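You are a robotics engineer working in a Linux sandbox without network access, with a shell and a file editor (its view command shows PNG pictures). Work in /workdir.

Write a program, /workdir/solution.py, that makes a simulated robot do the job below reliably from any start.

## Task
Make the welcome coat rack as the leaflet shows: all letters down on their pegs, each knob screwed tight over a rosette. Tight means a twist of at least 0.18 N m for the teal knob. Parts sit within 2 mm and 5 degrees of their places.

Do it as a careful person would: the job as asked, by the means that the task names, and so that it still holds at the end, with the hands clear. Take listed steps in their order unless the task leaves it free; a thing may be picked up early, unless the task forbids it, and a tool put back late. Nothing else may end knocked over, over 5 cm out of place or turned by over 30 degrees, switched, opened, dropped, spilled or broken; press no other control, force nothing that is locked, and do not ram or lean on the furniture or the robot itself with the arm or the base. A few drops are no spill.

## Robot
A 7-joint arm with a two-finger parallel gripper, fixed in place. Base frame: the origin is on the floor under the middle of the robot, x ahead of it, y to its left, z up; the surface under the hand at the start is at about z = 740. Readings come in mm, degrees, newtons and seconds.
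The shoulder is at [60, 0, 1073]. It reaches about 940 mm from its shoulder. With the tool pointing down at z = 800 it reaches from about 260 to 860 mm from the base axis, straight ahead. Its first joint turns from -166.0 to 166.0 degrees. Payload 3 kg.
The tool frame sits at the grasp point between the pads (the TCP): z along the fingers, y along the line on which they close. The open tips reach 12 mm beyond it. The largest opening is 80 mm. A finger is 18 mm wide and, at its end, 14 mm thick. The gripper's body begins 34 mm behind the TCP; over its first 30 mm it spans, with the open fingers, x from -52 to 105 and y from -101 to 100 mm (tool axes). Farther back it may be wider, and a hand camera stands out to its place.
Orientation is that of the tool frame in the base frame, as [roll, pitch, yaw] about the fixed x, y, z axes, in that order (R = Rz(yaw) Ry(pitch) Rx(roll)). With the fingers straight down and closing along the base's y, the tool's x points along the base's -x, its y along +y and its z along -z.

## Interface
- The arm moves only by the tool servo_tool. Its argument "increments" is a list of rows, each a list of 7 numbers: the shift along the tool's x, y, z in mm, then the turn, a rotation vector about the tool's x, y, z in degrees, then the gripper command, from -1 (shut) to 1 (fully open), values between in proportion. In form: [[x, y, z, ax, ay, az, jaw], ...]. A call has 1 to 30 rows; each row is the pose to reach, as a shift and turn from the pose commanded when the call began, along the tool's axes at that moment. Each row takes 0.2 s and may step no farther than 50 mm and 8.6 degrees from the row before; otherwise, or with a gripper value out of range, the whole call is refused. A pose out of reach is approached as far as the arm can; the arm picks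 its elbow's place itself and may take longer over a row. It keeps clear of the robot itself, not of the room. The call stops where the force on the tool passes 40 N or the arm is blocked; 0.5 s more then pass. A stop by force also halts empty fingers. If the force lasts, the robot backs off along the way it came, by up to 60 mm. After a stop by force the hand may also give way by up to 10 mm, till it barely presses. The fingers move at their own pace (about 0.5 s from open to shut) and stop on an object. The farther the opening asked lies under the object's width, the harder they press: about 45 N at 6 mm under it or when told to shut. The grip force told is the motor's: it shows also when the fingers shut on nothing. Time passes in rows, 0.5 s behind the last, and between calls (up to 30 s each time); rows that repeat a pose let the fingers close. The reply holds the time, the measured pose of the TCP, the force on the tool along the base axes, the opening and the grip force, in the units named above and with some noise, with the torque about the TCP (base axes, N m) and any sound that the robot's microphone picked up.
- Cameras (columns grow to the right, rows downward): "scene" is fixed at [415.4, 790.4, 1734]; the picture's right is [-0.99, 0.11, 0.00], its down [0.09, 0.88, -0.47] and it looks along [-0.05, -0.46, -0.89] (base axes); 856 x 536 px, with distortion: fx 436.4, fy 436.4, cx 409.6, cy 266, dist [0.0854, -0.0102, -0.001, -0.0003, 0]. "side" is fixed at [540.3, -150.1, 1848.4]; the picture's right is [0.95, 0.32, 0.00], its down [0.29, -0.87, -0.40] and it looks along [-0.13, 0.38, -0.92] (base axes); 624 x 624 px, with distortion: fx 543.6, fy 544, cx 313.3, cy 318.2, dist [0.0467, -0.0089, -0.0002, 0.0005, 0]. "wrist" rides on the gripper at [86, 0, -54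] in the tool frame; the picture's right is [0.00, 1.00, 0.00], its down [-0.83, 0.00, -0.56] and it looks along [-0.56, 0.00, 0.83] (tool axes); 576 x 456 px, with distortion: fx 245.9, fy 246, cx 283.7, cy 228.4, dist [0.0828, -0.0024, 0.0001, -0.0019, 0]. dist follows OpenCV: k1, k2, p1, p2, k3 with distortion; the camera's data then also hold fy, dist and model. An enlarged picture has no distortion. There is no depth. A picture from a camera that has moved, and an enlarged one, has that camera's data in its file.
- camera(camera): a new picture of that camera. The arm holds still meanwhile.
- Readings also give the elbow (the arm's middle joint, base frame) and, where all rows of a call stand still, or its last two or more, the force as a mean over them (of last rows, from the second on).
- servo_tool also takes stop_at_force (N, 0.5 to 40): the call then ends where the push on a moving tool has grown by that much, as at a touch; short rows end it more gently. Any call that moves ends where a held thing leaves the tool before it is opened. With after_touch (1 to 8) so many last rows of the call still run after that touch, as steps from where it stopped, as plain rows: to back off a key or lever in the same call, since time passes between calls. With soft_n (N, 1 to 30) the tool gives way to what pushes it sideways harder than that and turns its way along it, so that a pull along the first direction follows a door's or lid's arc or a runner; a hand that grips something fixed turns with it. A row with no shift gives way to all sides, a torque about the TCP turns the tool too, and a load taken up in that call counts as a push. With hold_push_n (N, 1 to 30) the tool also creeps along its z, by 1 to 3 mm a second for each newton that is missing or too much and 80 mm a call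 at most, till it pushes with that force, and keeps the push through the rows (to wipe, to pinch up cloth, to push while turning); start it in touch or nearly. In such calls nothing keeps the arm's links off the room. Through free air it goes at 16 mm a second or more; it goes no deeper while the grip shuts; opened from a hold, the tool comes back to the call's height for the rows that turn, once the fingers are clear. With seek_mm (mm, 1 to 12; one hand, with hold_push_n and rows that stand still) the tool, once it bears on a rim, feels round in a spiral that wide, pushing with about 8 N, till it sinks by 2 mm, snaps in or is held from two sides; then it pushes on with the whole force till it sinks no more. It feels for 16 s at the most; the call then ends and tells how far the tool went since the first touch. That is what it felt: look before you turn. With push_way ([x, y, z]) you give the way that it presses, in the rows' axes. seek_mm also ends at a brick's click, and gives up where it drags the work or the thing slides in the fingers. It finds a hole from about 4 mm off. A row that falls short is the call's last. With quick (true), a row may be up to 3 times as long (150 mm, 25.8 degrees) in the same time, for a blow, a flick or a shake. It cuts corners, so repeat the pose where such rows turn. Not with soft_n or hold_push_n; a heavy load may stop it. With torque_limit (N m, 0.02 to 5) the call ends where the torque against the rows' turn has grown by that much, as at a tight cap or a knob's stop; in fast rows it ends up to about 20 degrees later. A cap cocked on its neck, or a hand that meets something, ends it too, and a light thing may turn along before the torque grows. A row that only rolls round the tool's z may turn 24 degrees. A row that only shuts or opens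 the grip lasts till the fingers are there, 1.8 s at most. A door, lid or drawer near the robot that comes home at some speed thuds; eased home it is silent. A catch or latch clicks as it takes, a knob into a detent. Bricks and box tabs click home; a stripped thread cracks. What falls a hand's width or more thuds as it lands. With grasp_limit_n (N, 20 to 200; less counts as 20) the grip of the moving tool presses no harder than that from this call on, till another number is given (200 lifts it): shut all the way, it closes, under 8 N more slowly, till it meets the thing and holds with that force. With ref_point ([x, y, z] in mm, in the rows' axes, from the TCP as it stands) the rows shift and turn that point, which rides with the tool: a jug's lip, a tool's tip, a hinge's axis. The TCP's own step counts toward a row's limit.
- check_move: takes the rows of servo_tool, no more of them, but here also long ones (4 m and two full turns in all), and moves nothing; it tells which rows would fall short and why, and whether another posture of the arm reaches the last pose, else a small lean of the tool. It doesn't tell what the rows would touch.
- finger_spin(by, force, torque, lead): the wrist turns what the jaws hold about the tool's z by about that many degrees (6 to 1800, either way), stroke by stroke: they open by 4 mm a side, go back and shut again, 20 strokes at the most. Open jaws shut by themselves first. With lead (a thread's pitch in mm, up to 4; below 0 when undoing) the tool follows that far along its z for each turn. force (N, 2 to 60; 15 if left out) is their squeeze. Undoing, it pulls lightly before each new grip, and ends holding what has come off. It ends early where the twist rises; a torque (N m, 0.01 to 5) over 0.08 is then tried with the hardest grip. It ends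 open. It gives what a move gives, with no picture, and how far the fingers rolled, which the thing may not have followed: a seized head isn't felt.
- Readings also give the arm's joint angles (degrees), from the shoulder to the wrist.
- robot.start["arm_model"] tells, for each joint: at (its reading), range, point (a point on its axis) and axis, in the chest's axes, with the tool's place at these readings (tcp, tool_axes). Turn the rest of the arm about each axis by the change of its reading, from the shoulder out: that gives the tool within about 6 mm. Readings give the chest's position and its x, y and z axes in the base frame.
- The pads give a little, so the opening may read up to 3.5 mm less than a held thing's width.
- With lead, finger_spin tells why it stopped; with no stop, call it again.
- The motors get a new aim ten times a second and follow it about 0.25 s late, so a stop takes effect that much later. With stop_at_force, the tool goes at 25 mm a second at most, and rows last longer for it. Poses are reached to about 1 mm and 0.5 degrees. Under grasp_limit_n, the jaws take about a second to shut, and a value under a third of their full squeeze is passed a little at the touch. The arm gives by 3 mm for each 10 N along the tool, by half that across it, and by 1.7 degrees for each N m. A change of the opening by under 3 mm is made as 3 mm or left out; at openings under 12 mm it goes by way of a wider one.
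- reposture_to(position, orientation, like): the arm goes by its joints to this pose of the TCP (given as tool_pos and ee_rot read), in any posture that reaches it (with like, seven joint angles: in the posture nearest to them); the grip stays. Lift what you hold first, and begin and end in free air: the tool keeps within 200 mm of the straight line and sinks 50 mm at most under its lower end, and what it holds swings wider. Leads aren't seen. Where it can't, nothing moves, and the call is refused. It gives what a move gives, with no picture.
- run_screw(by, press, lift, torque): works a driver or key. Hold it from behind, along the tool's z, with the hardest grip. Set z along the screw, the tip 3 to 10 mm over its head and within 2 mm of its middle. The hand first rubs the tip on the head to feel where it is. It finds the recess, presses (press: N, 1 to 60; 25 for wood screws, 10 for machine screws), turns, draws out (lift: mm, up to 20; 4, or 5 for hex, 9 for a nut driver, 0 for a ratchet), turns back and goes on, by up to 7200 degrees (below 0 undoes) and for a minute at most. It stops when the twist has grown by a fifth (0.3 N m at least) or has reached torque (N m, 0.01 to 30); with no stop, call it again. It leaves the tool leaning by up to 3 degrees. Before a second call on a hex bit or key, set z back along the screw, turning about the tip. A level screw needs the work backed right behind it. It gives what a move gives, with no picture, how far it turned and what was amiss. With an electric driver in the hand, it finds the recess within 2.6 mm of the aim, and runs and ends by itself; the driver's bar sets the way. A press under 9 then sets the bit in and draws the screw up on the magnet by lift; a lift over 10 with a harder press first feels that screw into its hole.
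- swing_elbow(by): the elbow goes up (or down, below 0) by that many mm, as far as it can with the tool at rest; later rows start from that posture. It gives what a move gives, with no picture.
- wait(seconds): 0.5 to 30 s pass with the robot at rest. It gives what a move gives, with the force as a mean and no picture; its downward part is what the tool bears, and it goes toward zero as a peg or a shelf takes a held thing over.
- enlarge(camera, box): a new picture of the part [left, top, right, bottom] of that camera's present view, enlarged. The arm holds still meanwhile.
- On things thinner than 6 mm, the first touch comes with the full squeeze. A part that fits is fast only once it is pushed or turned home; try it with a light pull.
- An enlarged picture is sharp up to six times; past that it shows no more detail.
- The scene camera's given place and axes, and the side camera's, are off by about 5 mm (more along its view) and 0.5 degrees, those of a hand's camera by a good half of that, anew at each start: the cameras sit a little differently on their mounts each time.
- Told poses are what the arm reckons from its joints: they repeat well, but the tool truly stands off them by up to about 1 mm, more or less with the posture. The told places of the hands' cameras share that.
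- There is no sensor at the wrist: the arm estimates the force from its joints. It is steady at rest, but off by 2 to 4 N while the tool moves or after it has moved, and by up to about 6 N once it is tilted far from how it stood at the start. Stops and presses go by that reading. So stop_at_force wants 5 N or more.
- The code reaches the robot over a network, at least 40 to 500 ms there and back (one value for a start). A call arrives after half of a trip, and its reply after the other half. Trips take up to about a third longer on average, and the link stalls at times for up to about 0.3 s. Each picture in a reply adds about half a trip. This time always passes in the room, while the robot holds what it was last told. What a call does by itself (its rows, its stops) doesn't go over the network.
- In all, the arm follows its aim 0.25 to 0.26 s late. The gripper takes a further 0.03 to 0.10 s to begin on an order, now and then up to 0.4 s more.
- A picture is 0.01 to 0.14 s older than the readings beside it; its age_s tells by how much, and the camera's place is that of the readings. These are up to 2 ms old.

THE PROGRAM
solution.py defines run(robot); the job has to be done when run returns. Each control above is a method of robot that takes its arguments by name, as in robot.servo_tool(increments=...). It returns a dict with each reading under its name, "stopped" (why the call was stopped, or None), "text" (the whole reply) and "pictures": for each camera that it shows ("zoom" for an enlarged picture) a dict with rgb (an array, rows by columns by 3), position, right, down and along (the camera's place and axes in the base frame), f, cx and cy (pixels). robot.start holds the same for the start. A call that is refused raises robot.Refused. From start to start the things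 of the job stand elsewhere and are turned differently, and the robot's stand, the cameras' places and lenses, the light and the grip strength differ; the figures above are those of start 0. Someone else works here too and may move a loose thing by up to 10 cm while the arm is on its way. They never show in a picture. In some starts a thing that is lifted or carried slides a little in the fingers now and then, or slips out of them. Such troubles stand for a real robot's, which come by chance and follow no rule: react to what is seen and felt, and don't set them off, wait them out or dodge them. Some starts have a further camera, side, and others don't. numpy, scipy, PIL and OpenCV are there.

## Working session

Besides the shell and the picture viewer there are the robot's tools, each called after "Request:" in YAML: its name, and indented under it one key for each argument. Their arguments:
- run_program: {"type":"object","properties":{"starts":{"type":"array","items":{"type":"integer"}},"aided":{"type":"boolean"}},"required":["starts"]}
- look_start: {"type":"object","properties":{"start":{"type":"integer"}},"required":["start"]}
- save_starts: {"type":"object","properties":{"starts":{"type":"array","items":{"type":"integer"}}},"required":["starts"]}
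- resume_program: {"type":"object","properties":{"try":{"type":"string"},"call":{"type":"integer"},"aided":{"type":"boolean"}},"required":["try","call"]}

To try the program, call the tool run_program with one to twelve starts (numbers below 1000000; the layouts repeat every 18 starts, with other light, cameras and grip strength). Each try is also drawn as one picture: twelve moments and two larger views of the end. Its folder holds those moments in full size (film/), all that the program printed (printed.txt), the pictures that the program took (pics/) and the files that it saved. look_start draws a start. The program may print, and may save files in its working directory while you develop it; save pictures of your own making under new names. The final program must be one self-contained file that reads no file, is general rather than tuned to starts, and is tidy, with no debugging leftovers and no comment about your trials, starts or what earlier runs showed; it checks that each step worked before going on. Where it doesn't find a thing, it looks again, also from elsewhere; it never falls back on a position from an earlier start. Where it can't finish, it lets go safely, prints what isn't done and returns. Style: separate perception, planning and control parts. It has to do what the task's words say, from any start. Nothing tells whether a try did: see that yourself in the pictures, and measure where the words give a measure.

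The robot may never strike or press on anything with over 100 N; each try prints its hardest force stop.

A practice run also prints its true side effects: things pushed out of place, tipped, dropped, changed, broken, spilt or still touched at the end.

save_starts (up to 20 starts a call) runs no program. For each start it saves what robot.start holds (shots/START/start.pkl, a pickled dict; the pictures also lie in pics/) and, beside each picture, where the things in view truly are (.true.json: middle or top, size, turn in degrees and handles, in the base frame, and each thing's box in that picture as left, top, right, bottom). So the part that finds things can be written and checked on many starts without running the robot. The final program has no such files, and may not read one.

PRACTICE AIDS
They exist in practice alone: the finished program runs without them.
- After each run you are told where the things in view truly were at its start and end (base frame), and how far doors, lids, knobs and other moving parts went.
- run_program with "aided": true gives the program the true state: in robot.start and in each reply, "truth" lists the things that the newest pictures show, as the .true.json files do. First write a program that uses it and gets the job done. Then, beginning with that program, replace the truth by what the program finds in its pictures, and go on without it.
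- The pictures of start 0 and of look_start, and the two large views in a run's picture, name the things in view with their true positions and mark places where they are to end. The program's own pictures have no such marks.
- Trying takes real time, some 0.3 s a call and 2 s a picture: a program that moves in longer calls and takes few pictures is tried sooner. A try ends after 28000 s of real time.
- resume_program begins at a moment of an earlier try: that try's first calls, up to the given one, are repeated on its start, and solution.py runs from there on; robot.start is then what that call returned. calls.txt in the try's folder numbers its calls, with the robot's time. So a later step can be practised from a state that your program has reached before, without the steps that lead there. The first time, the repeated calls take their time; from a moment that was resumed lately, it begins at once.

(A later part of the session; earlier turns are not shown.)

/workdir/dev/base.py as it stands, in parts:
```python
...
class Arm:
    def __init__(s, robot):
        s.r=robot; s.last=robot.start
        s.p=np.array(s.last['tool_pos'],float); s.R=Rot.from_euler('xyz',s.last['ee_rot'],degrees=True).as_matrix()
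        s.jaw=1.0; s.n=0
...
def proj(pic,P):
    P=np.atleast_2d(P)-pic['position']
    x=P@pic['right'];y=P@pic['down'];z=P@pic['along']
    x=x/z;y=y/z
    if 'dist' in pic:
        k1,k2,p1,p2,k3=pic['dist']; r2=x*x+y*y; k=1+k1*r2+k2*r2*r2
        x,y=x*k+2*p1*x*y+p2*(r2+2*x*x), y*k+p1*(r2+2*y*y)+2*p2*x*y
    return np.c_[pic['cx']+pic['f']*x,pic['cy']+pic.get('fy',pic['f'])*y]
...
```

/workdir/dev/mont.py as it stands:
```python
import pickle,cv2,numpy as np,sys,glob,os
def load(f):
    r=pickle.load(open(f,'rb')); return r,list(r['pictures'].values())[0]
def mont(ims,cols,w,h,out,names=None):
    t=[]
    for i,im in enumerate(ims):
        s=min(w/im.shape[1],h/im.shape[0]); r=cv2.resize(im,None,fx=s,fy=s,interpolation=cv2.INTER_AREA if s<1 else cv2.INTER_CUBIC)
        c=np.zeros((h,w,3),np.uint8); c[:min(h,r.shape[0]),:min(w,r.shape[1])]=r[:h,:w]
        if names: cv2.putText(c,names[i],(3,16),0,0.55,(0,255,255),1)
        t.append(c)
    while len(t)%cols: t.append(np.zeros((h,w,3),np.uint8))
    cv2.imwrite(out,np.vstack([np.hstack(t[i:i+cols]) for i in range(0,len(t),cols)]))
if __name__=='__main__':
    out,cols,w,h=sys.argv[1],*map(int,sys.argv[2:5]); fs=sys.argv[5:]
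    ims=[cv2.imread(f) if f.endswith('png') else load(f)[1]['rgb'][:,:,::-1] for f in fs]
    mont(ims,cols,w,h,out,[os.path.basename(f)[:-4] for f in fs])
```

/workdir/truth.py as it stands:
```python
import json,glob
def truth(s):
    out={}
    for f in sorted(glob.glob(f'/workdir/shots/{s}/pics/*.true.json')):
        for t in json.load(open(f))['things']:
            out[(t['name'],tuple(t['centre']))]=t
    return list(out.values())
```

View /tmp/a.png

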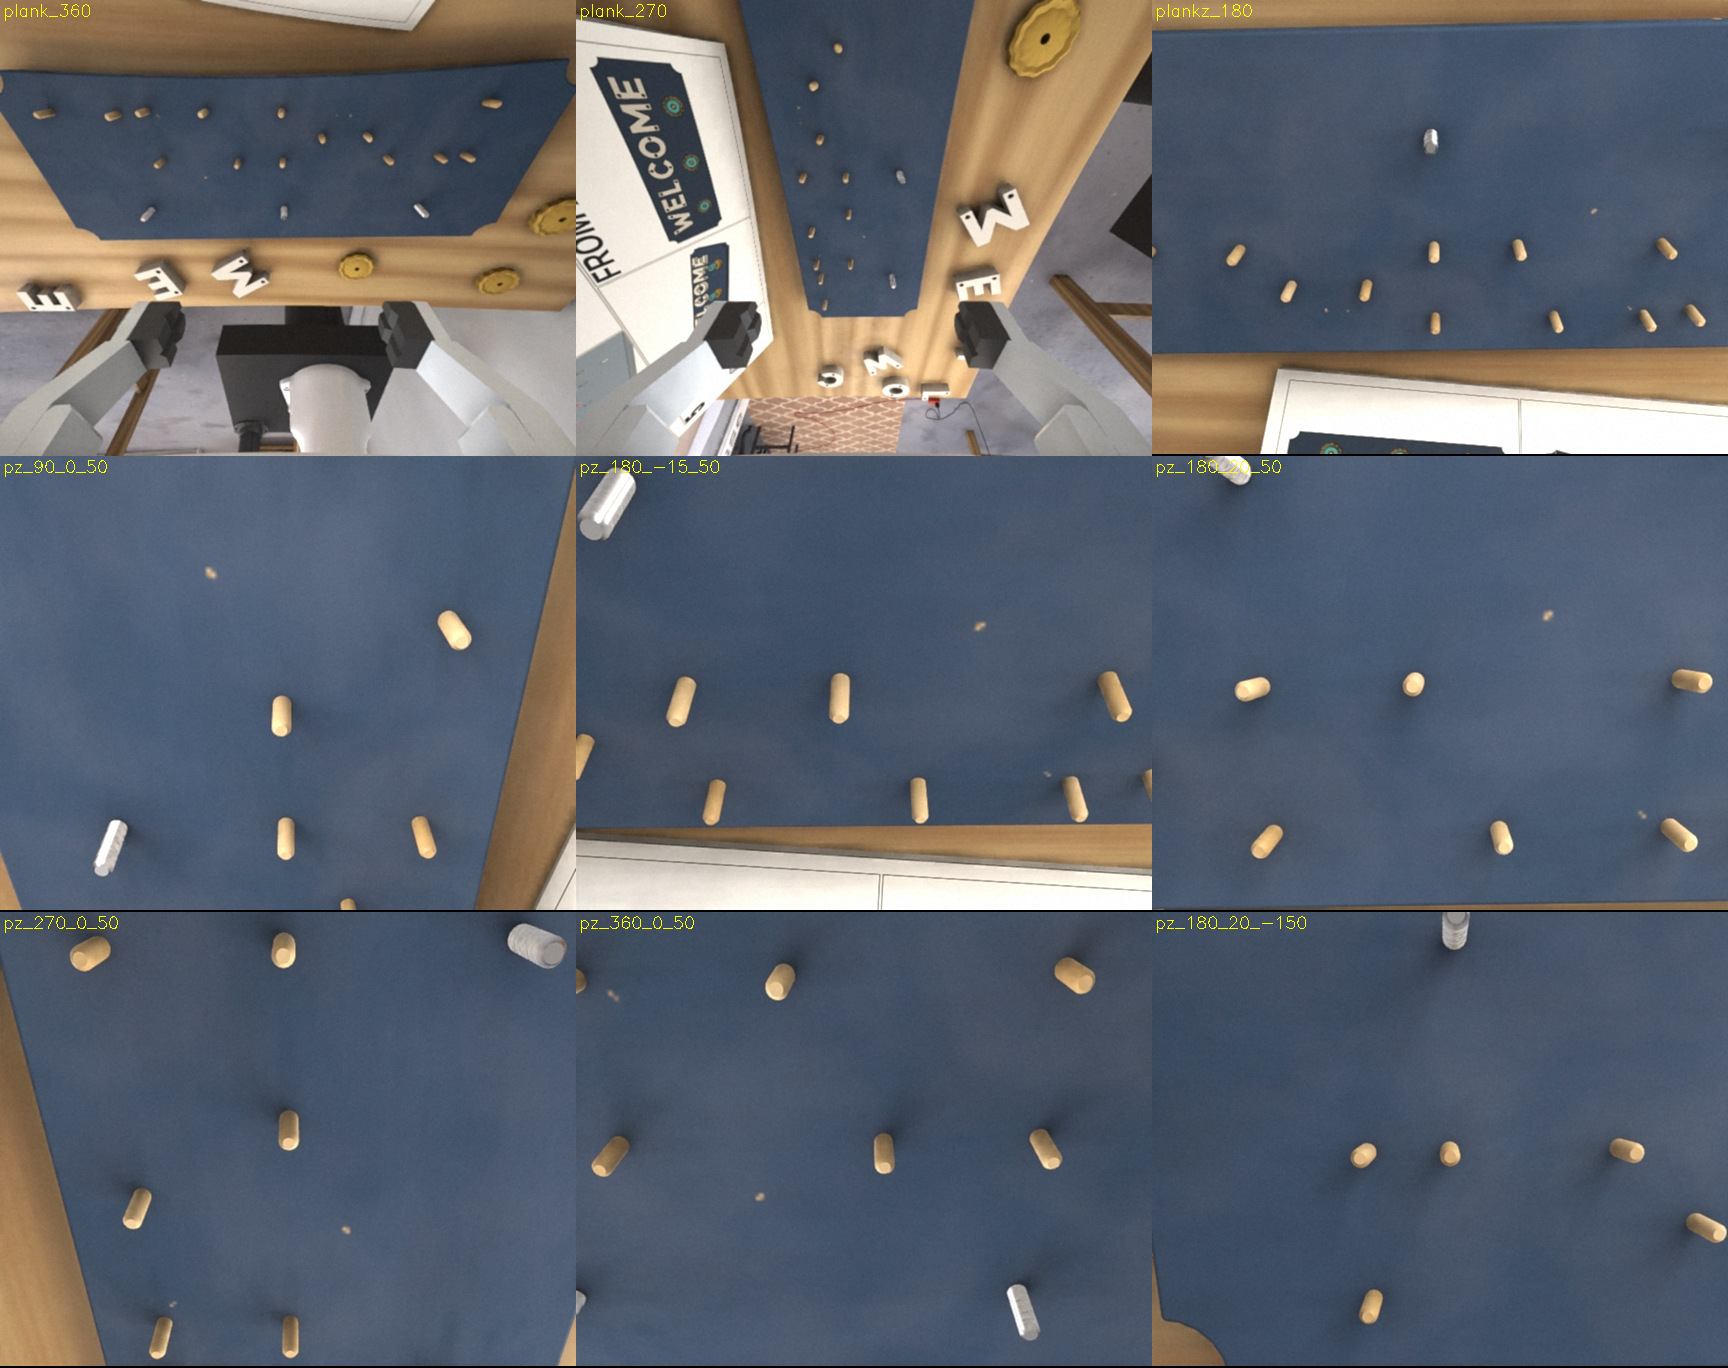

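```bash
cd /workdir; cat > dev/geo.py <<'E'
import sys; sys.path.insert(0,'/workdir/dev')
from base import *
from mont import *
def frame(x,y,yaw,z=0):
    T=np.eye(4); T[:3,:3]=Rot.from_euler('z',yaw,degrees=True).as_matrix(); T[:3,3]=[x,y,z]; return T
def app(T,P): return np.asarray(P)@T[:3,:3].T+T[:3,3]
def camT(p):
    T=np.eye(4); M=np.c_[p['right'],p['down'],p['along']]; u,_,v=np.linalg.svd(M); T[:3,:3]=u@v; T[:3,3]=p['position']; return T
def dT(v):
    T=np.eye(4); T[:3,:3]=Rot.from_rotvec(v[3:6],degrees=True).as_matrix(); T[:3,3]=v[:3]; return T
def withT(p,T):
    q=dict(p); q['position']=T[:3,3]; q['right'],q['down'],q['along']=T[:3,0],T[:3,1],T[:3,2]; return q
def rectify(p,T,w,h,res):
    xs=np.arange(-w/2,w/2+1e-6,res); ys=np.arange(h/2,-h/2-1e-6,-res)
    X,Y=np.meshgrid(xs,ys); P=app(T,np.c_[X.ravel(),Y.ravel(),0*X.ravel()])
    uv=proj(p,P).astype(np.float32).reshape(*X.shape,2)
    return cv2.remap(np.ascontiguousarray(p['rgb']),uv[...,0],uv[...,1],cv2.INTER_CUBIC)
E
cat > /tmp/t.py <<'E'
import sys; sys.path.insert(0,'/workdir/dev')
from geo import *
D='/workdir/runs/003_start11/'
r,p=load(D+'plank_360.pkl')
im=rectify(p,frame(536,85,-89,770),500,200,0.5)
s=im[...,0].astype(int)-im[...,2]>-12
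n,l,st,c=cv2.connectedComponentsWithStats(s.astype(np.uint8))
for i in np.argsort(c[:,0]):
    if 60<st[i,4]<1000: print([round(c[i,0]*0.5-250,1),round(100-c[i,1]*0.5,1)],st[i,4])
cv2.imwrite('/tmp/a.png',im[...,::-1])
E
python3 /tmp/t.py
```

```text
[np.float64(-194.3), np.float64(55.2)] 497
[np.float64(-147.2), np.float64(-41.0)] 689
[np.float64(-141.8), np.float64(55.2)] 447
[np.float64(-116.9), np.float64(58.2)] 400
[np.float64(-116.9), np.float64(15.2)] 425
[np.float64(-67.0), np.float64(58.1)] 308
[np.float64(-43.7), np.float64(14.5)] 327
[np.float64(-0.6), np.float64(14.8)] 337
[np.float64(-0.5), np.float64(57.9)] 283
[np.float64(0.0), np.float64(-40.4)] 464
[np.float64(36.1), np.float64(36.5)] 329
[np.float64(77.1), np.float64(36.4)] 359
[np.float64(100.1), np.float64(14.9)] 449
[np.float64(146.8), np.float64(-41.1)] 689
[np.float64(147.3), np.float64(14.7)] 480
[np.float64(170.5), np.float64(57.9)] 461
[np.float64(170.6), np.float64(14.6)] 506
```

```bash
cd /workdir; cat >> dev/geo.py <<'E'
from scipy.ndimage import map_coordinates, gaussian_filter1d
from scipy.optimize import least_squares
def find_edges(ch,uv,n,L,sig=0.7,pol=-1):
    t=np.arange(-L-2,L+2.01,0.25)
    P=uv[:,None,:]+t[None,:,None]*n[:,None,:]
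    v=map_coordinates(ch,[P[...,1],P[...,0]],order=1,mode='nearest')
    g=gaussian_filter1d(v,sig*4,axis=1,order=1)*4
    g=g*pol if pol else np.abs(g)
    g2=np.where(np.abs(t)<=L,g,-1e9)
    i=g2.argmax(1); k=np.arange(len(i))
    a,b,c=g[k,i-1],g[k,i],g[k,i+1]
    off=np.clip(0.5*(a-c)/np.minimum(a-2*b+c,-1e-9),-1,1)
    H,W=ch.shape
    ok=(uv[:,0]>L+2)&(uv[:,0]<W-L-3)&(uv[:,1]>L+2)&(uv[:,1]<H-L-3)&(np.abs(t[i])<L-0.1)
    return t[i]+off*0.25,b,ok
def hull_samples(pic,P,spacing):
    """returns index pairs, weights, normals for samples along hull of projected P"""
    uv=proj(pic,P); h=cv2.convexHull(uv.astype(np.float32),returnPoints=False).ravel()
    a,b=h,np.roll(h,-1); d=uv[b]-uv[a]; l=np.linalg.norm(d,axis=1); cum=np.r_[0,np.cumsum(l)]
    s=np.arange(0,cum[-1],spacing); k=np.searchsorted(cum,s,side='right')-1; w=(s-cum[k])/l[k]
    n=np.c_[d[k,1],-d[k,0]]/l[k,None]; q=uv[a[k]]+w[:,None]*d[k]
    n*=np.sign(((q-uv[h].mean(0))*n).sum(1))[:,None]
    return a[k],b[k],w,n,q
E
cat > dev/ba_plank.py <<'E'
import sys; sys.path.insert(0,'/workdir/dev')
from geo import *
D='/workdir/runs/003_start11/'
fs=sorted(glob.glob(D+'pz_*.pkl')+glob.glob(D+'plank*.pkl'))
pics=[load(f)[1] for f in fs]
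XY=np.array([[-194.3,55.2],[-141.8,55.2],[-116.9,58],[-116.9,15],[-67,58],[-43.7,14.5],[-.5,58],[-.5,15],[36.1,36.5],[77.1,36.5],[100.1,15],[147.3,15],[170.5,58],[170.5,15],[-147,-41],[0,-41],[147,-41]])
th=np.linspace(0,2*np.pi,32,endpoint=False)
def pegpts(xy,r,h,cr,chh,z0):
    return np.vstack([np.c_[xy[0]+rr*np.cos(th),xy[1]+rr*np.sin(th),np.full(32,z0+z)] for rr,z in ((r,0),(r,h-chh),(r-cr,h))])
NV=len(pics)
x0=np.r_[np.zeros(6),XY.ravel(),[2.8,15,1,2, 3,21,0.6,0.6],762,np.zeros(6*NV)]
T0=frame(536,85,-89)
def unpack(x): return x[:6],x[6:40].reshape(17,2),x[40:44],x[44:48],x[48],x[49:].reshape(NV,6)
def allpts(x):
    he,xy,pp,sp,z0,dv=unpack(x)
    return [app(T0,pegpts(xy[j],*(pp if j<14 else sp),z0)) for j in range(17)]
def cam(x,i):
    he,xy,pp,sp,z0,dv=unpack(x)
    return withT(pics[i],camT(pics[i])@dT(he)@dT(dv[i]))
chs=[]
for p in pics:
    f=p['rgb'].astype(np.float32); chs.append(f[...,0]-0.3*f[...,2])
x=x0.copy()
for it,Lmm in enumerate((None,None,1.2,0.8,0.6,0.6)):
    obs=[]; PP=allpts(x)
    for i,p in enumerate(pics):
        c=cam(x,i); o=[]
        if Lmm is None:
            f=p['rgb'].astype(np.float32); m=((f[...,0]/(f[...,0]+f[...,2]+1))>0.46).astype(np.uint8)
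            nn,l,st,cen=cv2.connectedComponentsWithStats(m)
        for j in range(17):
            dep=(PP[j].mean(0)-c['position'])@c['along']; sc=c['f']/dep
            uv=proj(c,PP[j]); H,W=chs[i].shape
            if dep<50 or uv.min()<8 or uv[:,0].max()>W-8 or uv[:,1].max()>H-8: continue
            if 'dist' in p and uv[:,1].max()>295: continue
            a,b,w,n,q=hull_samples(c,PP[j],2.0)
            if Lmm is None:
                d=np.linalg.norm(cen-q.mean(0),axis=1)+1e3*(st[:,4]<20*sc*sc); k=d.argmin()
                if d[k]>7*sc: continue
                t=n@(cen[k]-q.mean(0)); ok=np.ones(len(t),bool)
            else:
                t,g,ok=find_edges(chs[i],q,n,max(1.5,Lmm*sc)); ok&=g>4
            o.append((j*96+a[ok],j*96+b[ok],w[ok],n[ok],(q+t[:,None]*n)[ok]))
        obs.append([np.concatenate(z) for z in zip(*o)])
    def res(x,only=None):
        P=np.vstack(allpts(x)); r=[]
        for i in range(NV):
            a,b,w,n,q=obs[i]
            r.append(((proj(cam(x,i),P[a]*(1-w[:,None])+P[b]*w[:,None])-q)*n).sum(1)/1.0)
        he,xy,pp,sp,z0,dv=unpack(x)
        r.append((dv/np.array([.3,.3,.3,.05,.05,.05])).ravel()); r.append((x[40:48]-x0[40:48])/(1 if Lmm else 0.01))
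        return np.concatenate(r)
    s=least_squares(res,x,loss='soft_l1',f_scale=0.5,max_nfev=8,x_scale='jac'); x=s.x
    he,xy,pp,sp,z0,dv=unpack(x)
    print(it,'rms',np.sqrt(np.mean(s.fun**2)),np.median(np.abs(s.fun)),'he',he.round(2),pp.round(2),sp.round(2),round(z0,2),dv.std(0).round(3),flush=True)
print(xy.round(2))
pickle.dump((x,fs),open('/workdir/dev/ba_plank.pkl','wb'))
for f,d in zip(fs,dv): print(os.path.basename(f),d.round(2))
E
time python3 dev/ba_plank.py
```

```text
0 rms 2.417561113629278 0.42743402238475847 he [ 0.07  0.18  0.25 -0.05  0.01  0.02] [ 2.8  15.01  0.99  2.  ] [ 3.   20.99  0.6   0.61] 761.76 [0.501 0.815 0.524 0.102 0.087 0.077]
1 rms 0.8448377944867465 0.40484407997587263 he [ 0.07  0.18  0.25 -0.05  0.01  0.02] [ 2.8  15.01  0.99  2.  ] [ 3.   20.99  0.6   0.61] 761.76 [0.487 0.523 0.522 0.077 0.084 0.076]
2 rms 0.4669406008269126 0.15989673752139238 he [ 0.14  0.24  0.52 -0.06 -0.01 -0.06] [ 2.6  15.25  0.79  1.54] [ 3.05 20.36  0.35  1.32] 761.77 [0.525 0.508 0.487 0.06  0.08  0.056]
3 rms 0.3335737740724824 0.12457123704080458 he [ 0.62  0.55  1.34 -0.15 -0.08 -0.21] [ 2.59 15.31  0.85  1.5 ] [ 3.05 20.48  0.77  1.2 ] 761.59 [0.475 0.435 0.258 0.056 0.053 0.031]
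4 rms 0.25118713910852997 0.11892373689444093 he [ 0.93  0.63  1.59 -0.11 -0.15 -0.15] [ 2.59 15.36  0.92  1.57] [ 3.05 20.81  0.98  1.83] 761.65 [0.232 0.19  0.153 0.021 0.014 0.022]
5 rms 0.24235592651088614 0.11693866327792117 he [ 1.25  0.72  1.61 -0.09 -0.22 -0.08] [ 2.59 15.37  0.94  1.58] [ 3.05 20.77  0.95  1.89] 761.81 [0.154 0.098 0.13  0.014 0.013 0.021]
[[-1.9433e+02  5.3690e+01]
 [-1.4175e+02  5.3600e+01]
 [-1.1657e+02  5.6530e+01]
 [-1.1663e+02  1.3550e+01]
 [-6.6540e+01  5.6440e+01]
 [-4.3130e+01  1.2860e+01]
 [-4.0000e-02  5.6290e+01]
 [-1.3000e-01  1.3300e+01]
 [ 3.6440e+01  3.4740e+01]
 [ 7.7430e+01  3.4630e+01]
 [ 1.0041e+02  1.3100e+01]
 [ 1.4741e+02  1.2990e+01]
 [ 1.7049e+02  5.5930e+01]
 [ 1.7041e+02  1.2950e+01]
 [-1.4476e+02 -4.0930e+01]
 [ 2.7000e-01 -4.1190e+01]
 [ 1.4531e+02 -4.1480e+01]]
plank_135.pkl [-0.03  0.11  0.03 -0.01  0.01 -0.03]
plank_180.pkl [-0.16  0.05  0.25 -0.01 -0.01 -0.  ]
plank_225.pkl [-0.05 -0.03  0.1   0.02 -0.03  0.03]
plank_270.pkl [-0.06 -0.03  0.01  0.01 -0.01  0.01]
plank_315.pkl [ 0.3   0.01 -0.    0.    0.01  0.04]
plank_360.pkl [ 0.27 -0.13 -0.07  0.02 -0.01  0.03]
plank_90.pkl [ 0.17  0.12  0.04 -0.01  0.02 -0.  ]
plankz_135.pkl [-0.13  0.16 -0.1  -0.01  0.01 -0.05]
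plankz_180.pkl [-0.08 -0.01  0.16 -0.   -0.03 -0.01]
plankz_225.pkl [ 0.07 -0.   -0.04  0.01 -0.01  0.  ]
plankz_270.pkl [-0.09  0.03 -0.11  0.01 -0.   -0.01]
plankz_315.pkl [ 0.08  0.14 -0.14  0.    0.01  0.02]
plankz_360.pkl [ 0.02 -0.06 -0.01  0.01  0.    0.03]
plankz_90.pkl [-0.04  0.11 -0.06 -0.01  0.   -0.01]
pz_180_-15_-150.pkl [ 0.38 -0.06 -0.2   0.   -0.03 -0.01]
pz_180_-15_-50.pkl [ 0.35  0.01 -0.08 -0.02  0.01 -0.02]
pz_180_-15_150.pkl [-0.03 -0.05 -0.15 -0.   -0.02 -0.01]
pz_180_-15_50.pkl [ 0.14 -0.03 -0.05 -0.    0.   -0.01]
pz_180_20_-150.pkl [-0.02  0.12  0.05 -0.01 -0.01 -0.01]
pz_180_20_-50.pkl [ 0.09  0.25 -0.15 -0.01 -0.   -0.01]
pz_180_20_150.pkl [ 0.04 -0.25  0.08  0.01 -0.   -0.01]
pz_180_20_50.pkl [ 0.02 -0.05  0.04  0.   -0.02 -0.01]
pz_270_0_-150.pkl [-0.21  0.04  0.   -0.   -0.01 -0.01]
pz_270_0_-50.pkl [ 0.05 -0.03  0.23 -0.   -0.01 -0.02]
pz_270_0_150.pkl [ 0.29  0.03  0.12  0.    0.   -0.01]
pz_270_0_50.pkl [ 0.21 -0.01  0.19 -0.02  0.   -0.02]
pz_360_0_-150.pkl [-0.03 -0.1   0.09  0.02  0.    0.  ]
pz_360_0_-50.pkl [-0.19 -0.14 -0.02  0.05  0.01  0.01]
pz_360_0_150.pkl [-0.05  0.04  0.1  -0.   -0.    0.02]
pz_360_0_50.pkl [ 0.1  -0.05  0.02  0.03  0.01  0.03]
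pz_90_0_-150.pkl [ 0.16 -0.03  0.03 -0.    0.02  0.03]
pz_90_0_-50.pkl [ 0.12  0.04 -0.43  0.    0.    0.01]
pz_90_0_150.pkl [-0.2  -0.11 -0.01 -0.01  0.01  0.02]
pz_90_0_50.pkl [ 0.05  0.15 -0.07 -0.02 -0.    0.04]
real	0m30.231s
user	0m37.061s
sys	0m0.491s
```

```bash
cd /workdir; cat >> dev/geo.py <<'E'
def gn(res,x,iters=3,c=0.5,eps=1e-3):
    for _ in range(iters):
        r=res(x); J=np.stack([(res(x+eps*e)-r)/eps for e in np.eye(len(x))],1)
        for k in range(4):
            rr=r if k==0 else r+J@dx
            w=1/np.sqrt(1+(rr/c)**2); w[-res.nprior:]=1
            A=J*w[:,None]; dx=-np.linalg.solve(A.T@J+1e-6*np.eye(len(x)),A.T@r)
        x=x+dx
    return x,res(x)
E
sed -i 's/    s=least_squares(res,x.*/    res.nprior=6*NV+8; x,fun=gn(res,x,2)/; s/s\.fun/fun/g; /^for f,d in zip/d' dev/ba_plank.py
cat >> dev/ba_plank.py <<'E'
a=np.arctan2(*(xy[16]-xy[14])[::-1]); print(np.degrees(a))
np.set_printoptions(suppress=True)
print(((xy-xy[14:].mean(0))@np.array([[np.cos(a),-np.sin(a)],[np.sin(a),np.cos(a)]])+[0,-41]).round(2).tolist())
E
time python3 dev/ba_plank.py | grep -v '^ *\[[- ][0-9].*e+'
```

```text
0 rms 0.33175074973030294 0.13381990627379015 he [ 1.07  0.66  1.54 -0.07 -0.16  0.04] [ 2.78 15.02  0.99  1.99] [ 2.98 20.98  0.6   0.62] 761.66 [0.152 0.129 0.162 0.031 0.026 0.048]
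1 rms 0.2546925372973856 0.0934016842075888 he [ 1.22  0.71  1.35 -0.1  -0.2   0.04] [ 2.78 15.01  0.99  1.99] [ 2.99 20.98  0.6   0.62] 762.07 [0.12  0.123 0.136 0.025 0.017 0.043]
2 rms 0.3760398058003256 0.1271036546072728 he [ 1.43  0.87  1.45 -0.08 -0.27 -0.03] [ 2.59 15.21  0.79  1.47] [ 3.03 20.4   0.54  1.22] 761.96 [0.118 0.088 0.118 0.012 0.011 0.018]
3 rms 0.2640442132015045 0.11896977141721508 he [ 1.43  0.83  1.4  -0.09 -0.27 -0.04] [ 2.59 15.3   0.88  1.52] [ 3.05 20.76  0.95  1.86] 762.01 [0.119 0.084 0.121 0.011 0.012 0.018]
4 rms 0.24053939829157864 0.11771214874957589 he [ 1.43  0.84  1.39 -0.09 -0.27 -0.04] [ 2.59 15.36  0.93  1.57] [ 3.05 20.74  0.93  1.86] 762.01 [0.117 0.085 0.12  0.012 0.012 0.018]
5 rms 0.2434472339064894 0.11776478199090762 he [ 1.43  0.84  1.4  -0.09 -0.27 -0.04] [ 2.59 15.38  0.95  1.58] [ 3.05 20.73  0.92  1.86] 762.01 [0.117 0.085 0.12  0.012 0.012 0.018]
[[-1.9433e+02  5.3900e+01]
-0.1663577164453058
[[-194.84, 53.55], [-142.24, 53.55], [-117.06, 56.54], [-117.04, 13.54], [-67.02, 56.54], [-43.52, 13.0], [-0.5, 56.52], [-0.51, 13.52], [36.03, 35.03], [77.03, 35.01], [100.05, 13.51], [147.06, 13.49], [170.06, 56.49], [170.07, 13.5], [-145.07, -41.01], [-0.0, -40.99], [145.07, -41.01]]
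real	0m11.044s
user	0m12.987s
sys	0m0.191s
```

```bash
cd /workdir; cat > /tmp/t.py <<'E'
import sys; sys.path.insert(0,'/workdir/dev')
from geo import *
D='/workdir/runs/003_start11/'
he=np.array([ 1.43,0.84,1.4,-0.09,-0.27,-0.04])
things={'W':(499,466,29),'E1':(340,417,-3),'L':(378,584,95),'C':(595,524,-20),'O':(463,565,69),'M':(380,146,35)}
ims=[]
for n,c in things.items():
    st=[]
    for i in (1,2,3):
        r,p=load(D+f'{n}_{i}.pkl'); p=withT(p,camT(p)@dT(he))
        st.append(rectify(p,frame(*c,756),80,70,0.14))
    im=np.min(st,0).copy()
    for x in range(-40,41,10):
        u=int(round((x+40)/0.14)); im[::4,u:u+1]=(0,255,0); cv2.putText(im,str(x),(u,12),0,0.4,(255,255,0))
    for y in range(-30,31,10):
        v=int(round((35-y)/0.14)); im[v:v+1,::4]=(0,255,0); cv2.putText(im,str(y),(0,v),0,0.4,(255,255,0))
    ims.append(im[...,::-1])
    g=np.min(st,0)[...,2]; m=(g>0.8*np.percentile(g,90)).astype(np.uint8)
    cs,_=cv2.findContours(m,cv2.RETR_LIST,cv2.CHAIN_APPROX_NONE)
    print(n)
    for k in cs:
        A=cv2.contourArea(k)*0.14**2
        if A>100 and n not in 'CO':
            q=cv2.approxPolyDP(k,5,True)[:,0]; print('  poly',np.c_[q[:,0]*.14-40,35-q[:,1]*.14].round(1).tolist())
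        elif A>10:
            e=cv2.fitEllipse(k); print('  ell',round(e[0][0]*.14-40,2),round(35-e[0][1]*.14,2),np.round(np.array(e[1])*.14,2),e[2])
cv2.imwrite('/tmp/a.png',np.vstack([np.hstack(ims[:3]),np.hstack(ims[3:])]))
E
python3 /tmp/t.py
```

```text
W
  ell 25.18 18.59 [6.51 6.88] 44.25725173950195
  ell -27.31 18.69 [6.49 6.88] 54.17195129394531
  poly [[-35.4, 27.7], [-21.9, -26.9], [-11.4, -27.0], [-1.1, -4.2], [9.3, -27.0], [19.5, -27.3], [33.4, 27.3], [21.5, 27.4], [12.9, -4.1], [2.4, 18.1], [-4.6, 18.3], [-14.9, -4.3], [-23.6, 27.4]]
E1
  ell -14.41 -22.21 [6.35 6.47] 150.60128784179688
  ell -14.2 20.74 [6.28 6.49] 140.2476348876953
  poly [[-20.1, 26.9], [-20.7, -28.1], [18.4, -28.4], [18.7, -17.4], [-8.2, -16.9], [-7.8, -6.4], [12.6, -6.4], [12.9, 1.7], [12.6, 4.8], [-7.9, 5.0], [-7.8, 15.5], [18.8, 15.5], [18.9, 26.6]]
L
  ell 10.69 -20.79 [6.24 6.72] 64.71253967285156
  ell -12.58 22.73 [6.28 6.75] 62.17866897583008
  poly [[-18.6, 29.0], [-18.7, -26.2], [17.1, -26.5], [17.0, -15.3], [-6.7, -14.6], [-6.5, 28.6]]
C
  ell 1.8 -22.52 [6.29 6.71] 124.91956329345703
  ell 2.2 20.38 [6.25 6.77] 139.84750366210938
  ell 0.89 -1.12 [46.28 52.72] 2.0227713584899902
O
  ell -21.15 0.39 [6.3  6.43] 60.611671447753906
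  ell 19.78 0.6 [6.26 6.41] 37.387020111083984
  ell -0.7 0.49 [28.5  30.48] 2.1027982234954834
  ell -0.69 0.54 [53.12 55.23] 178.25772094726562
M
  ell 21.86 -21.47 [6.31 6.85] 36.5545654296875
  ell -25.04 -21.12 [6.46 6.91] 43.27617263793945
  poly [[-30.8, 27.9], [-30.8, -27.0], [-19.0, -27.2], [-18.4, 6.2], [-4.4, -16.5], [1.4, -16.8], [15.7, 6.3], [15.7, -27.2], [27.9, -27.4], [28.2, 27.4], [14.0, 27.4], [-1.8, 2.7], [-16.8, 27.6]]
```

View /tmp/a.png

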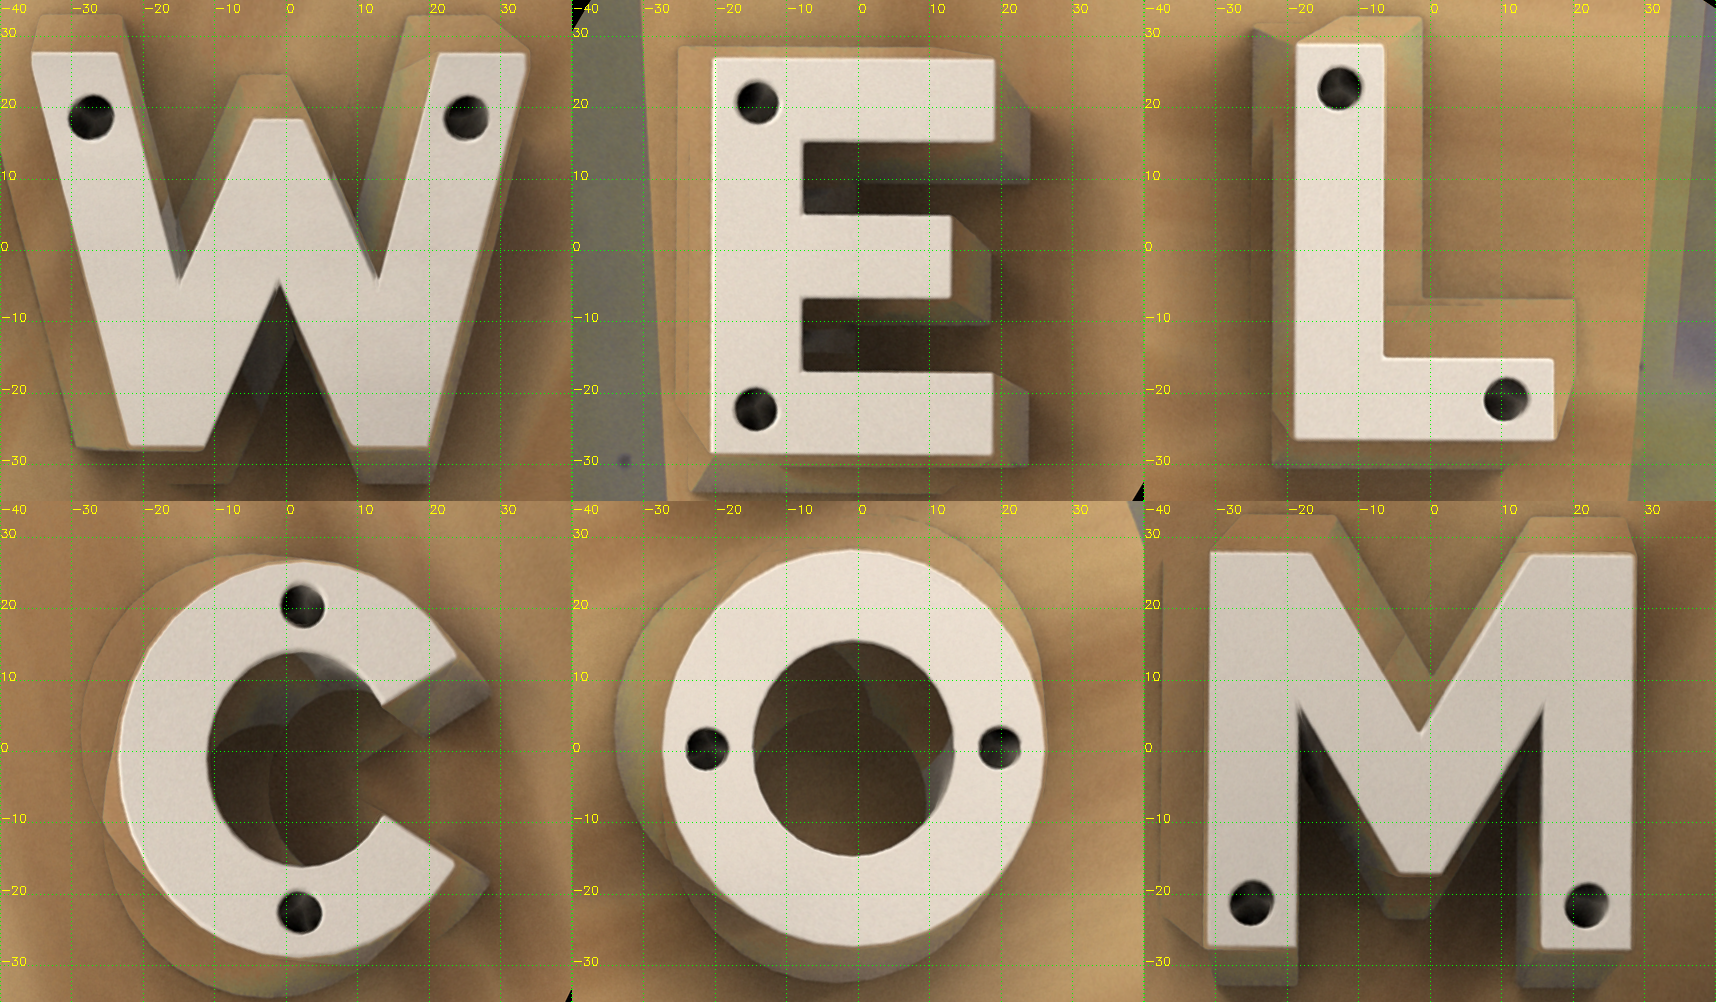

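```bash
cd /workdir; cat > /tmp/t.py <<'E'
import sys; sys.path.insert(0,'/workdir/dev'); sys.path.insert(0,'/workdir')
from geo import *
from truth import truth
ims=[];allp={}
for s in range(18):
    d=pickle.load(open(f'shots/{s}/start.pkl','rb')); T=truth(s)
    pl=[t for t in T if 'plank' in t['name']][0]; F=frame(*pl['centre'][:2],pl['yaw'],740)
    for t in T: allp.setdefault(t['name'].split()[-1],[]).append(app(np.linalg.inv(F),t['centre'])[:2])
    F2=F@frame(0,100,0)
    im=rectify(d['pictures']['scene'],F2,1500,900,2.5).copy()
    for x in range(-700,701,100):
        u=int(round((x+750)/2.5)); im[::4,u:u+1]=(0,255,0); cv2.putText(im,str(x//100),(u,30),0,0.4,(255,255,0))
    for y in range(-300,501,100):
        v=int(round((550-y)/2.5)); im[v:v+1,::4]=(0,255,0); cv2.putText(im,str(y//100),(0,v),0,0.4,(255,255,0))
    ims.append(im[...,::-1])
    print(s,d['arm_model']['point'][0],app(np.linalg.inv(F),[60,0,740]).round(), app(np.linalg.inv(F),d['tool_pos']).round())
for k,v in allp.items(): print(k,np.min(v,0).round(),np.max(v,0).round())
mont([ims[i] for i in (0,1,2,3,4,5,7,8,10,12,15,17)],3,600,360,'/tmp/a.png',[str(i) for i in (0,1,2,3,4,5,7,8,10,12,15,17)])
E
python3 /tmp/t.py
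```

```text
0 [60.0, 0.0, 0.0] [-164. -507.    0.] [-157.    7.  251.]
1 [60.0, 0.0, 0.0] [  50. -568.    0.] [ 237. -183.  246.]
2 [60.0, 0.0, 0.0] [  60. -482.    0.] [ 399. -125.  324.]
3 [60.0, 0.0, 0.0] [ -58. -508.    0.] [-179.  -33.  293.]
4 [60.0, 0.0, 0.0] [  -7. -557.    0.] [ 186. -182.  292.]
5 [60.0, 0.0, 0.0] [  -8. -530.    0.] [ 149. -213.  332.]
6 [60.0, 0.0, 0.0] [ 157. -579.    0.] [ 346. -250.  283.]
7 [60.0, 0.0, 0.0] [-106. -566.    0.] [-229. -174.  268.]
8 [60.0, 0.0, 0.0] [  93. -558.    0.] [-299. -231.  332.]
9 [60.0, 0.0, 0.0] [  38. -552.    0.] [-363. -210.  342.]
10 [60.0, 0.0, 0.0] [ -68. -497.    0.] [-382. -187.  268.]
11 [60.0, 0.0, 0.0] [  77. -477.    0.] [-257. -279.  246.]
12 [60.0, 0.0, 0.0] [  -0. -490.    0.] [-214.  -53.  325.]
13 [60.0, 0.0, 0.0] [   4. -511.    0.] [ 123. -193.  302.]
14 [60.0, 0.0, 0.0] [-158. -507.    0.] [-330.  -82.  249.]
15 [60.0, 0.0, 0.0] [   4. -527.    0.] [ 10. -84. 296.]
16 [60.0, 0.0, 0.0] [ -74. -550.    0.] [ 236. -292.  314.]
17 [60.0, 0.0, 0.0] [  -8. -558.    0.] [-283. -201.  259.]
plank [-0.  0.] [0. 0.]
letter [-502. -191.] [ 44. 295.]
rosette [ -32. -183.] [450. 238.]
knob [  24. -187.] [439. 241.]
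leaflet [ -7. 234.] [ 19. 279.]
```

View /tmp/a.png

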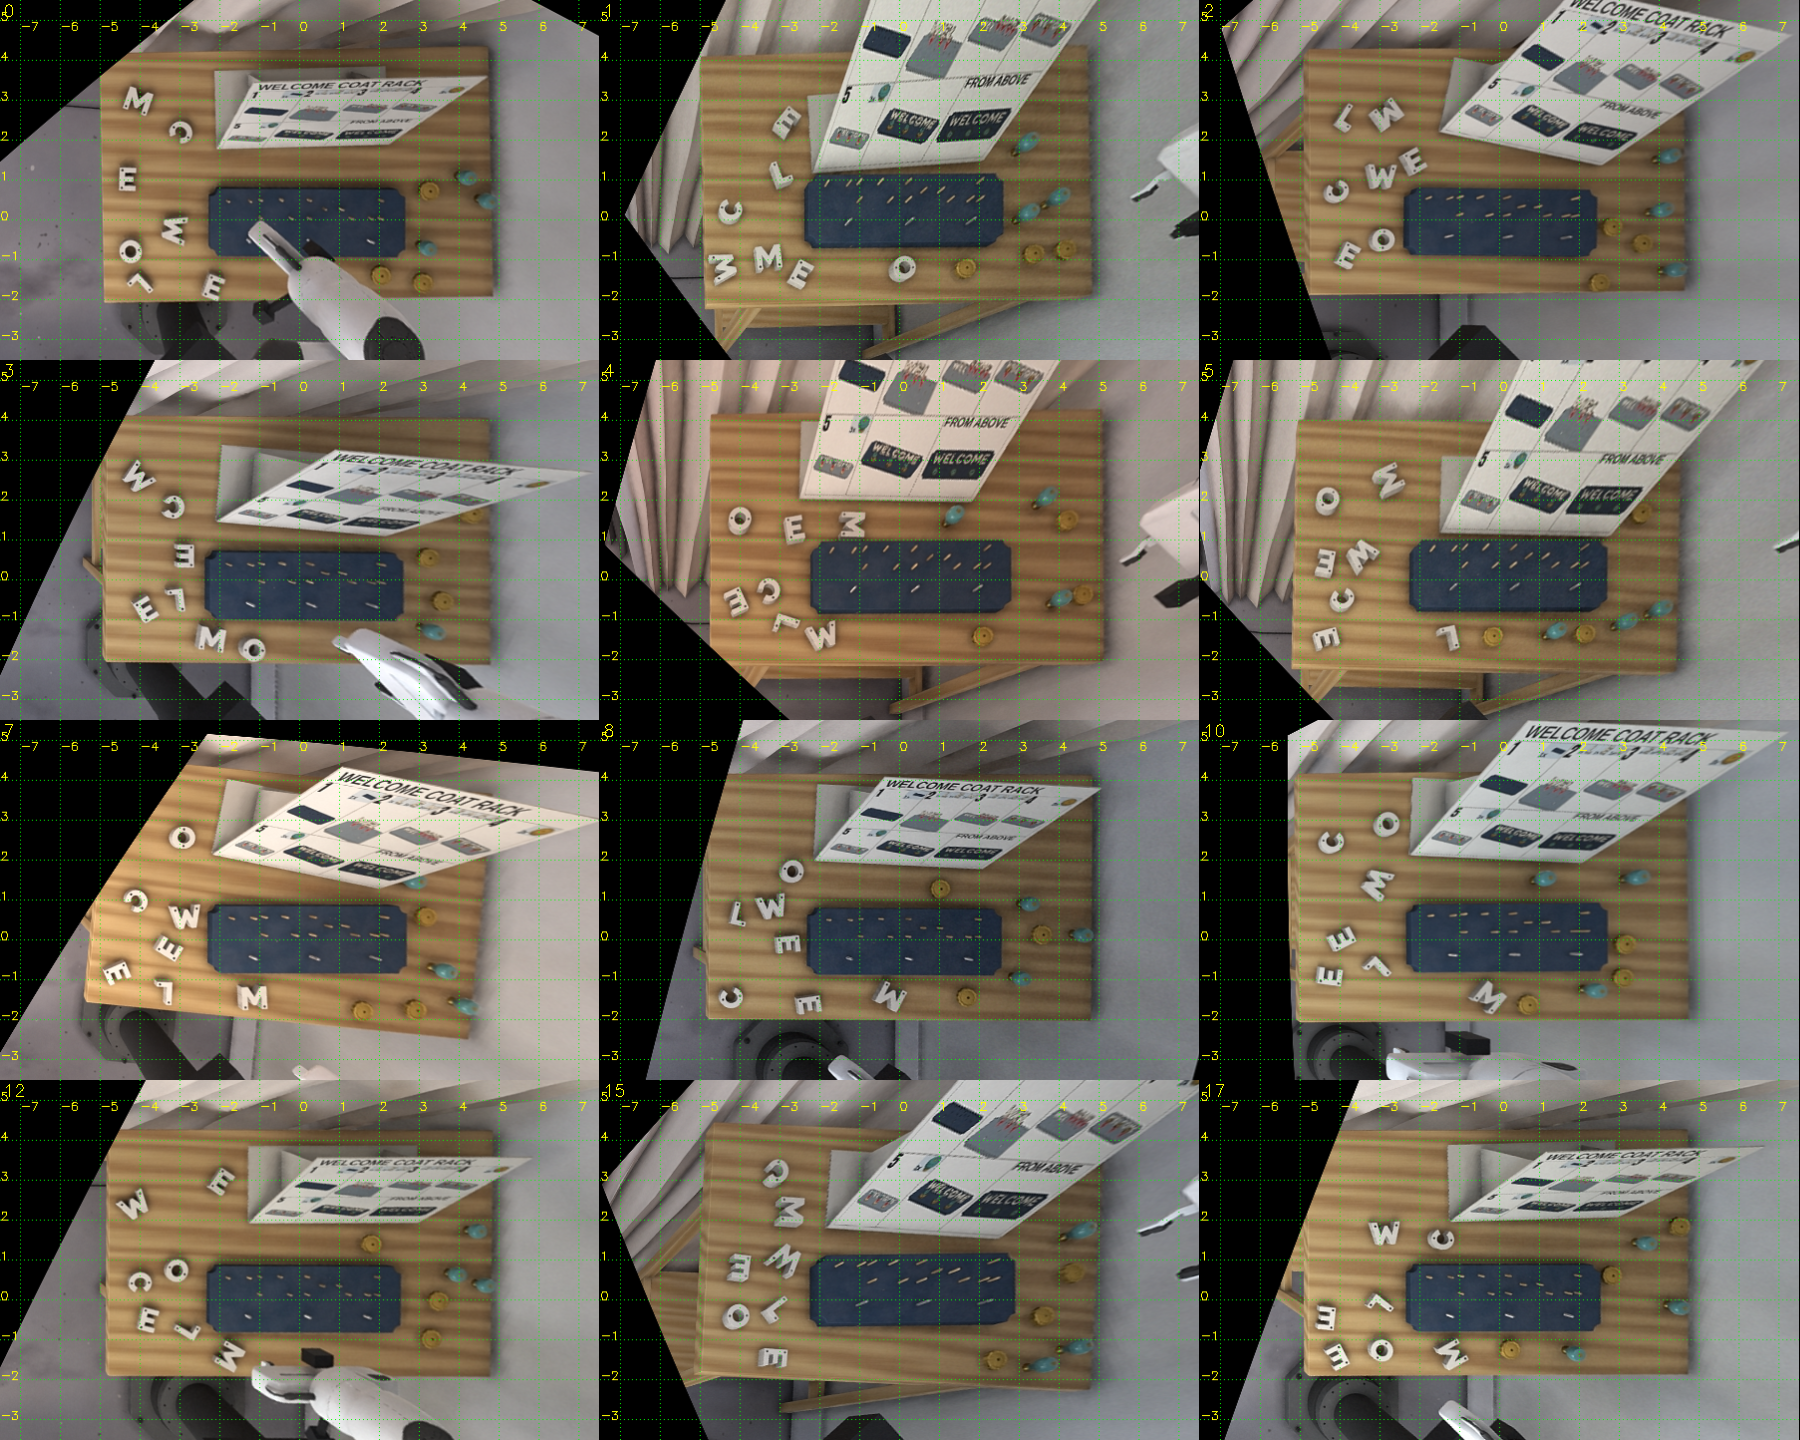

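```bash
cd /workdir; cat > /tmp/t.py <<'E'
import sys; sys.path.insert(0,'/workdir/dev'); sys.path.insert(0,'/workdir')
from geo import *
from truth import truth
ims=[]
for s,z,cam in [(s,z,'scene') for s in (1,9,8) for z in (740,0)]:
    d=pickle.load(open(f'shots/{s}/start.pkl','rb')); T=truth(s)
    pl=[t for t in T if 'plank' in t['name']][0]; F=frame(*pl['centre'][:2],pl['yaw'],z)
    F2=F@frame(0,0,0)
    im=rectify(d['pictures'][cam],F2,1800,1400,2.5).copy()
    im=np.clip(im*1.4,0,255).astype(np.uint8)
    for x in range(-900,901,100):
        u=int(round((x+900)/2.5)); im[::4,u:u+1]=(0,255,0); cv2.putText(im,str(x//100),(u,30),0,0.4,(255,255,0))
    for y in range(-700,701,100):
        v=int(round((700-y)/2.5)); im[v:v+1,::4]=(0,255,0); cv2.putText(im,str(y//100),(0,v),0,0.4,(255,255,0))
    ims.append(im[...,::-1])
mont(ims,2,720,560,'/tmp/a.png')
E
python3 /tmp/t.py
```

```text
(no output)
```

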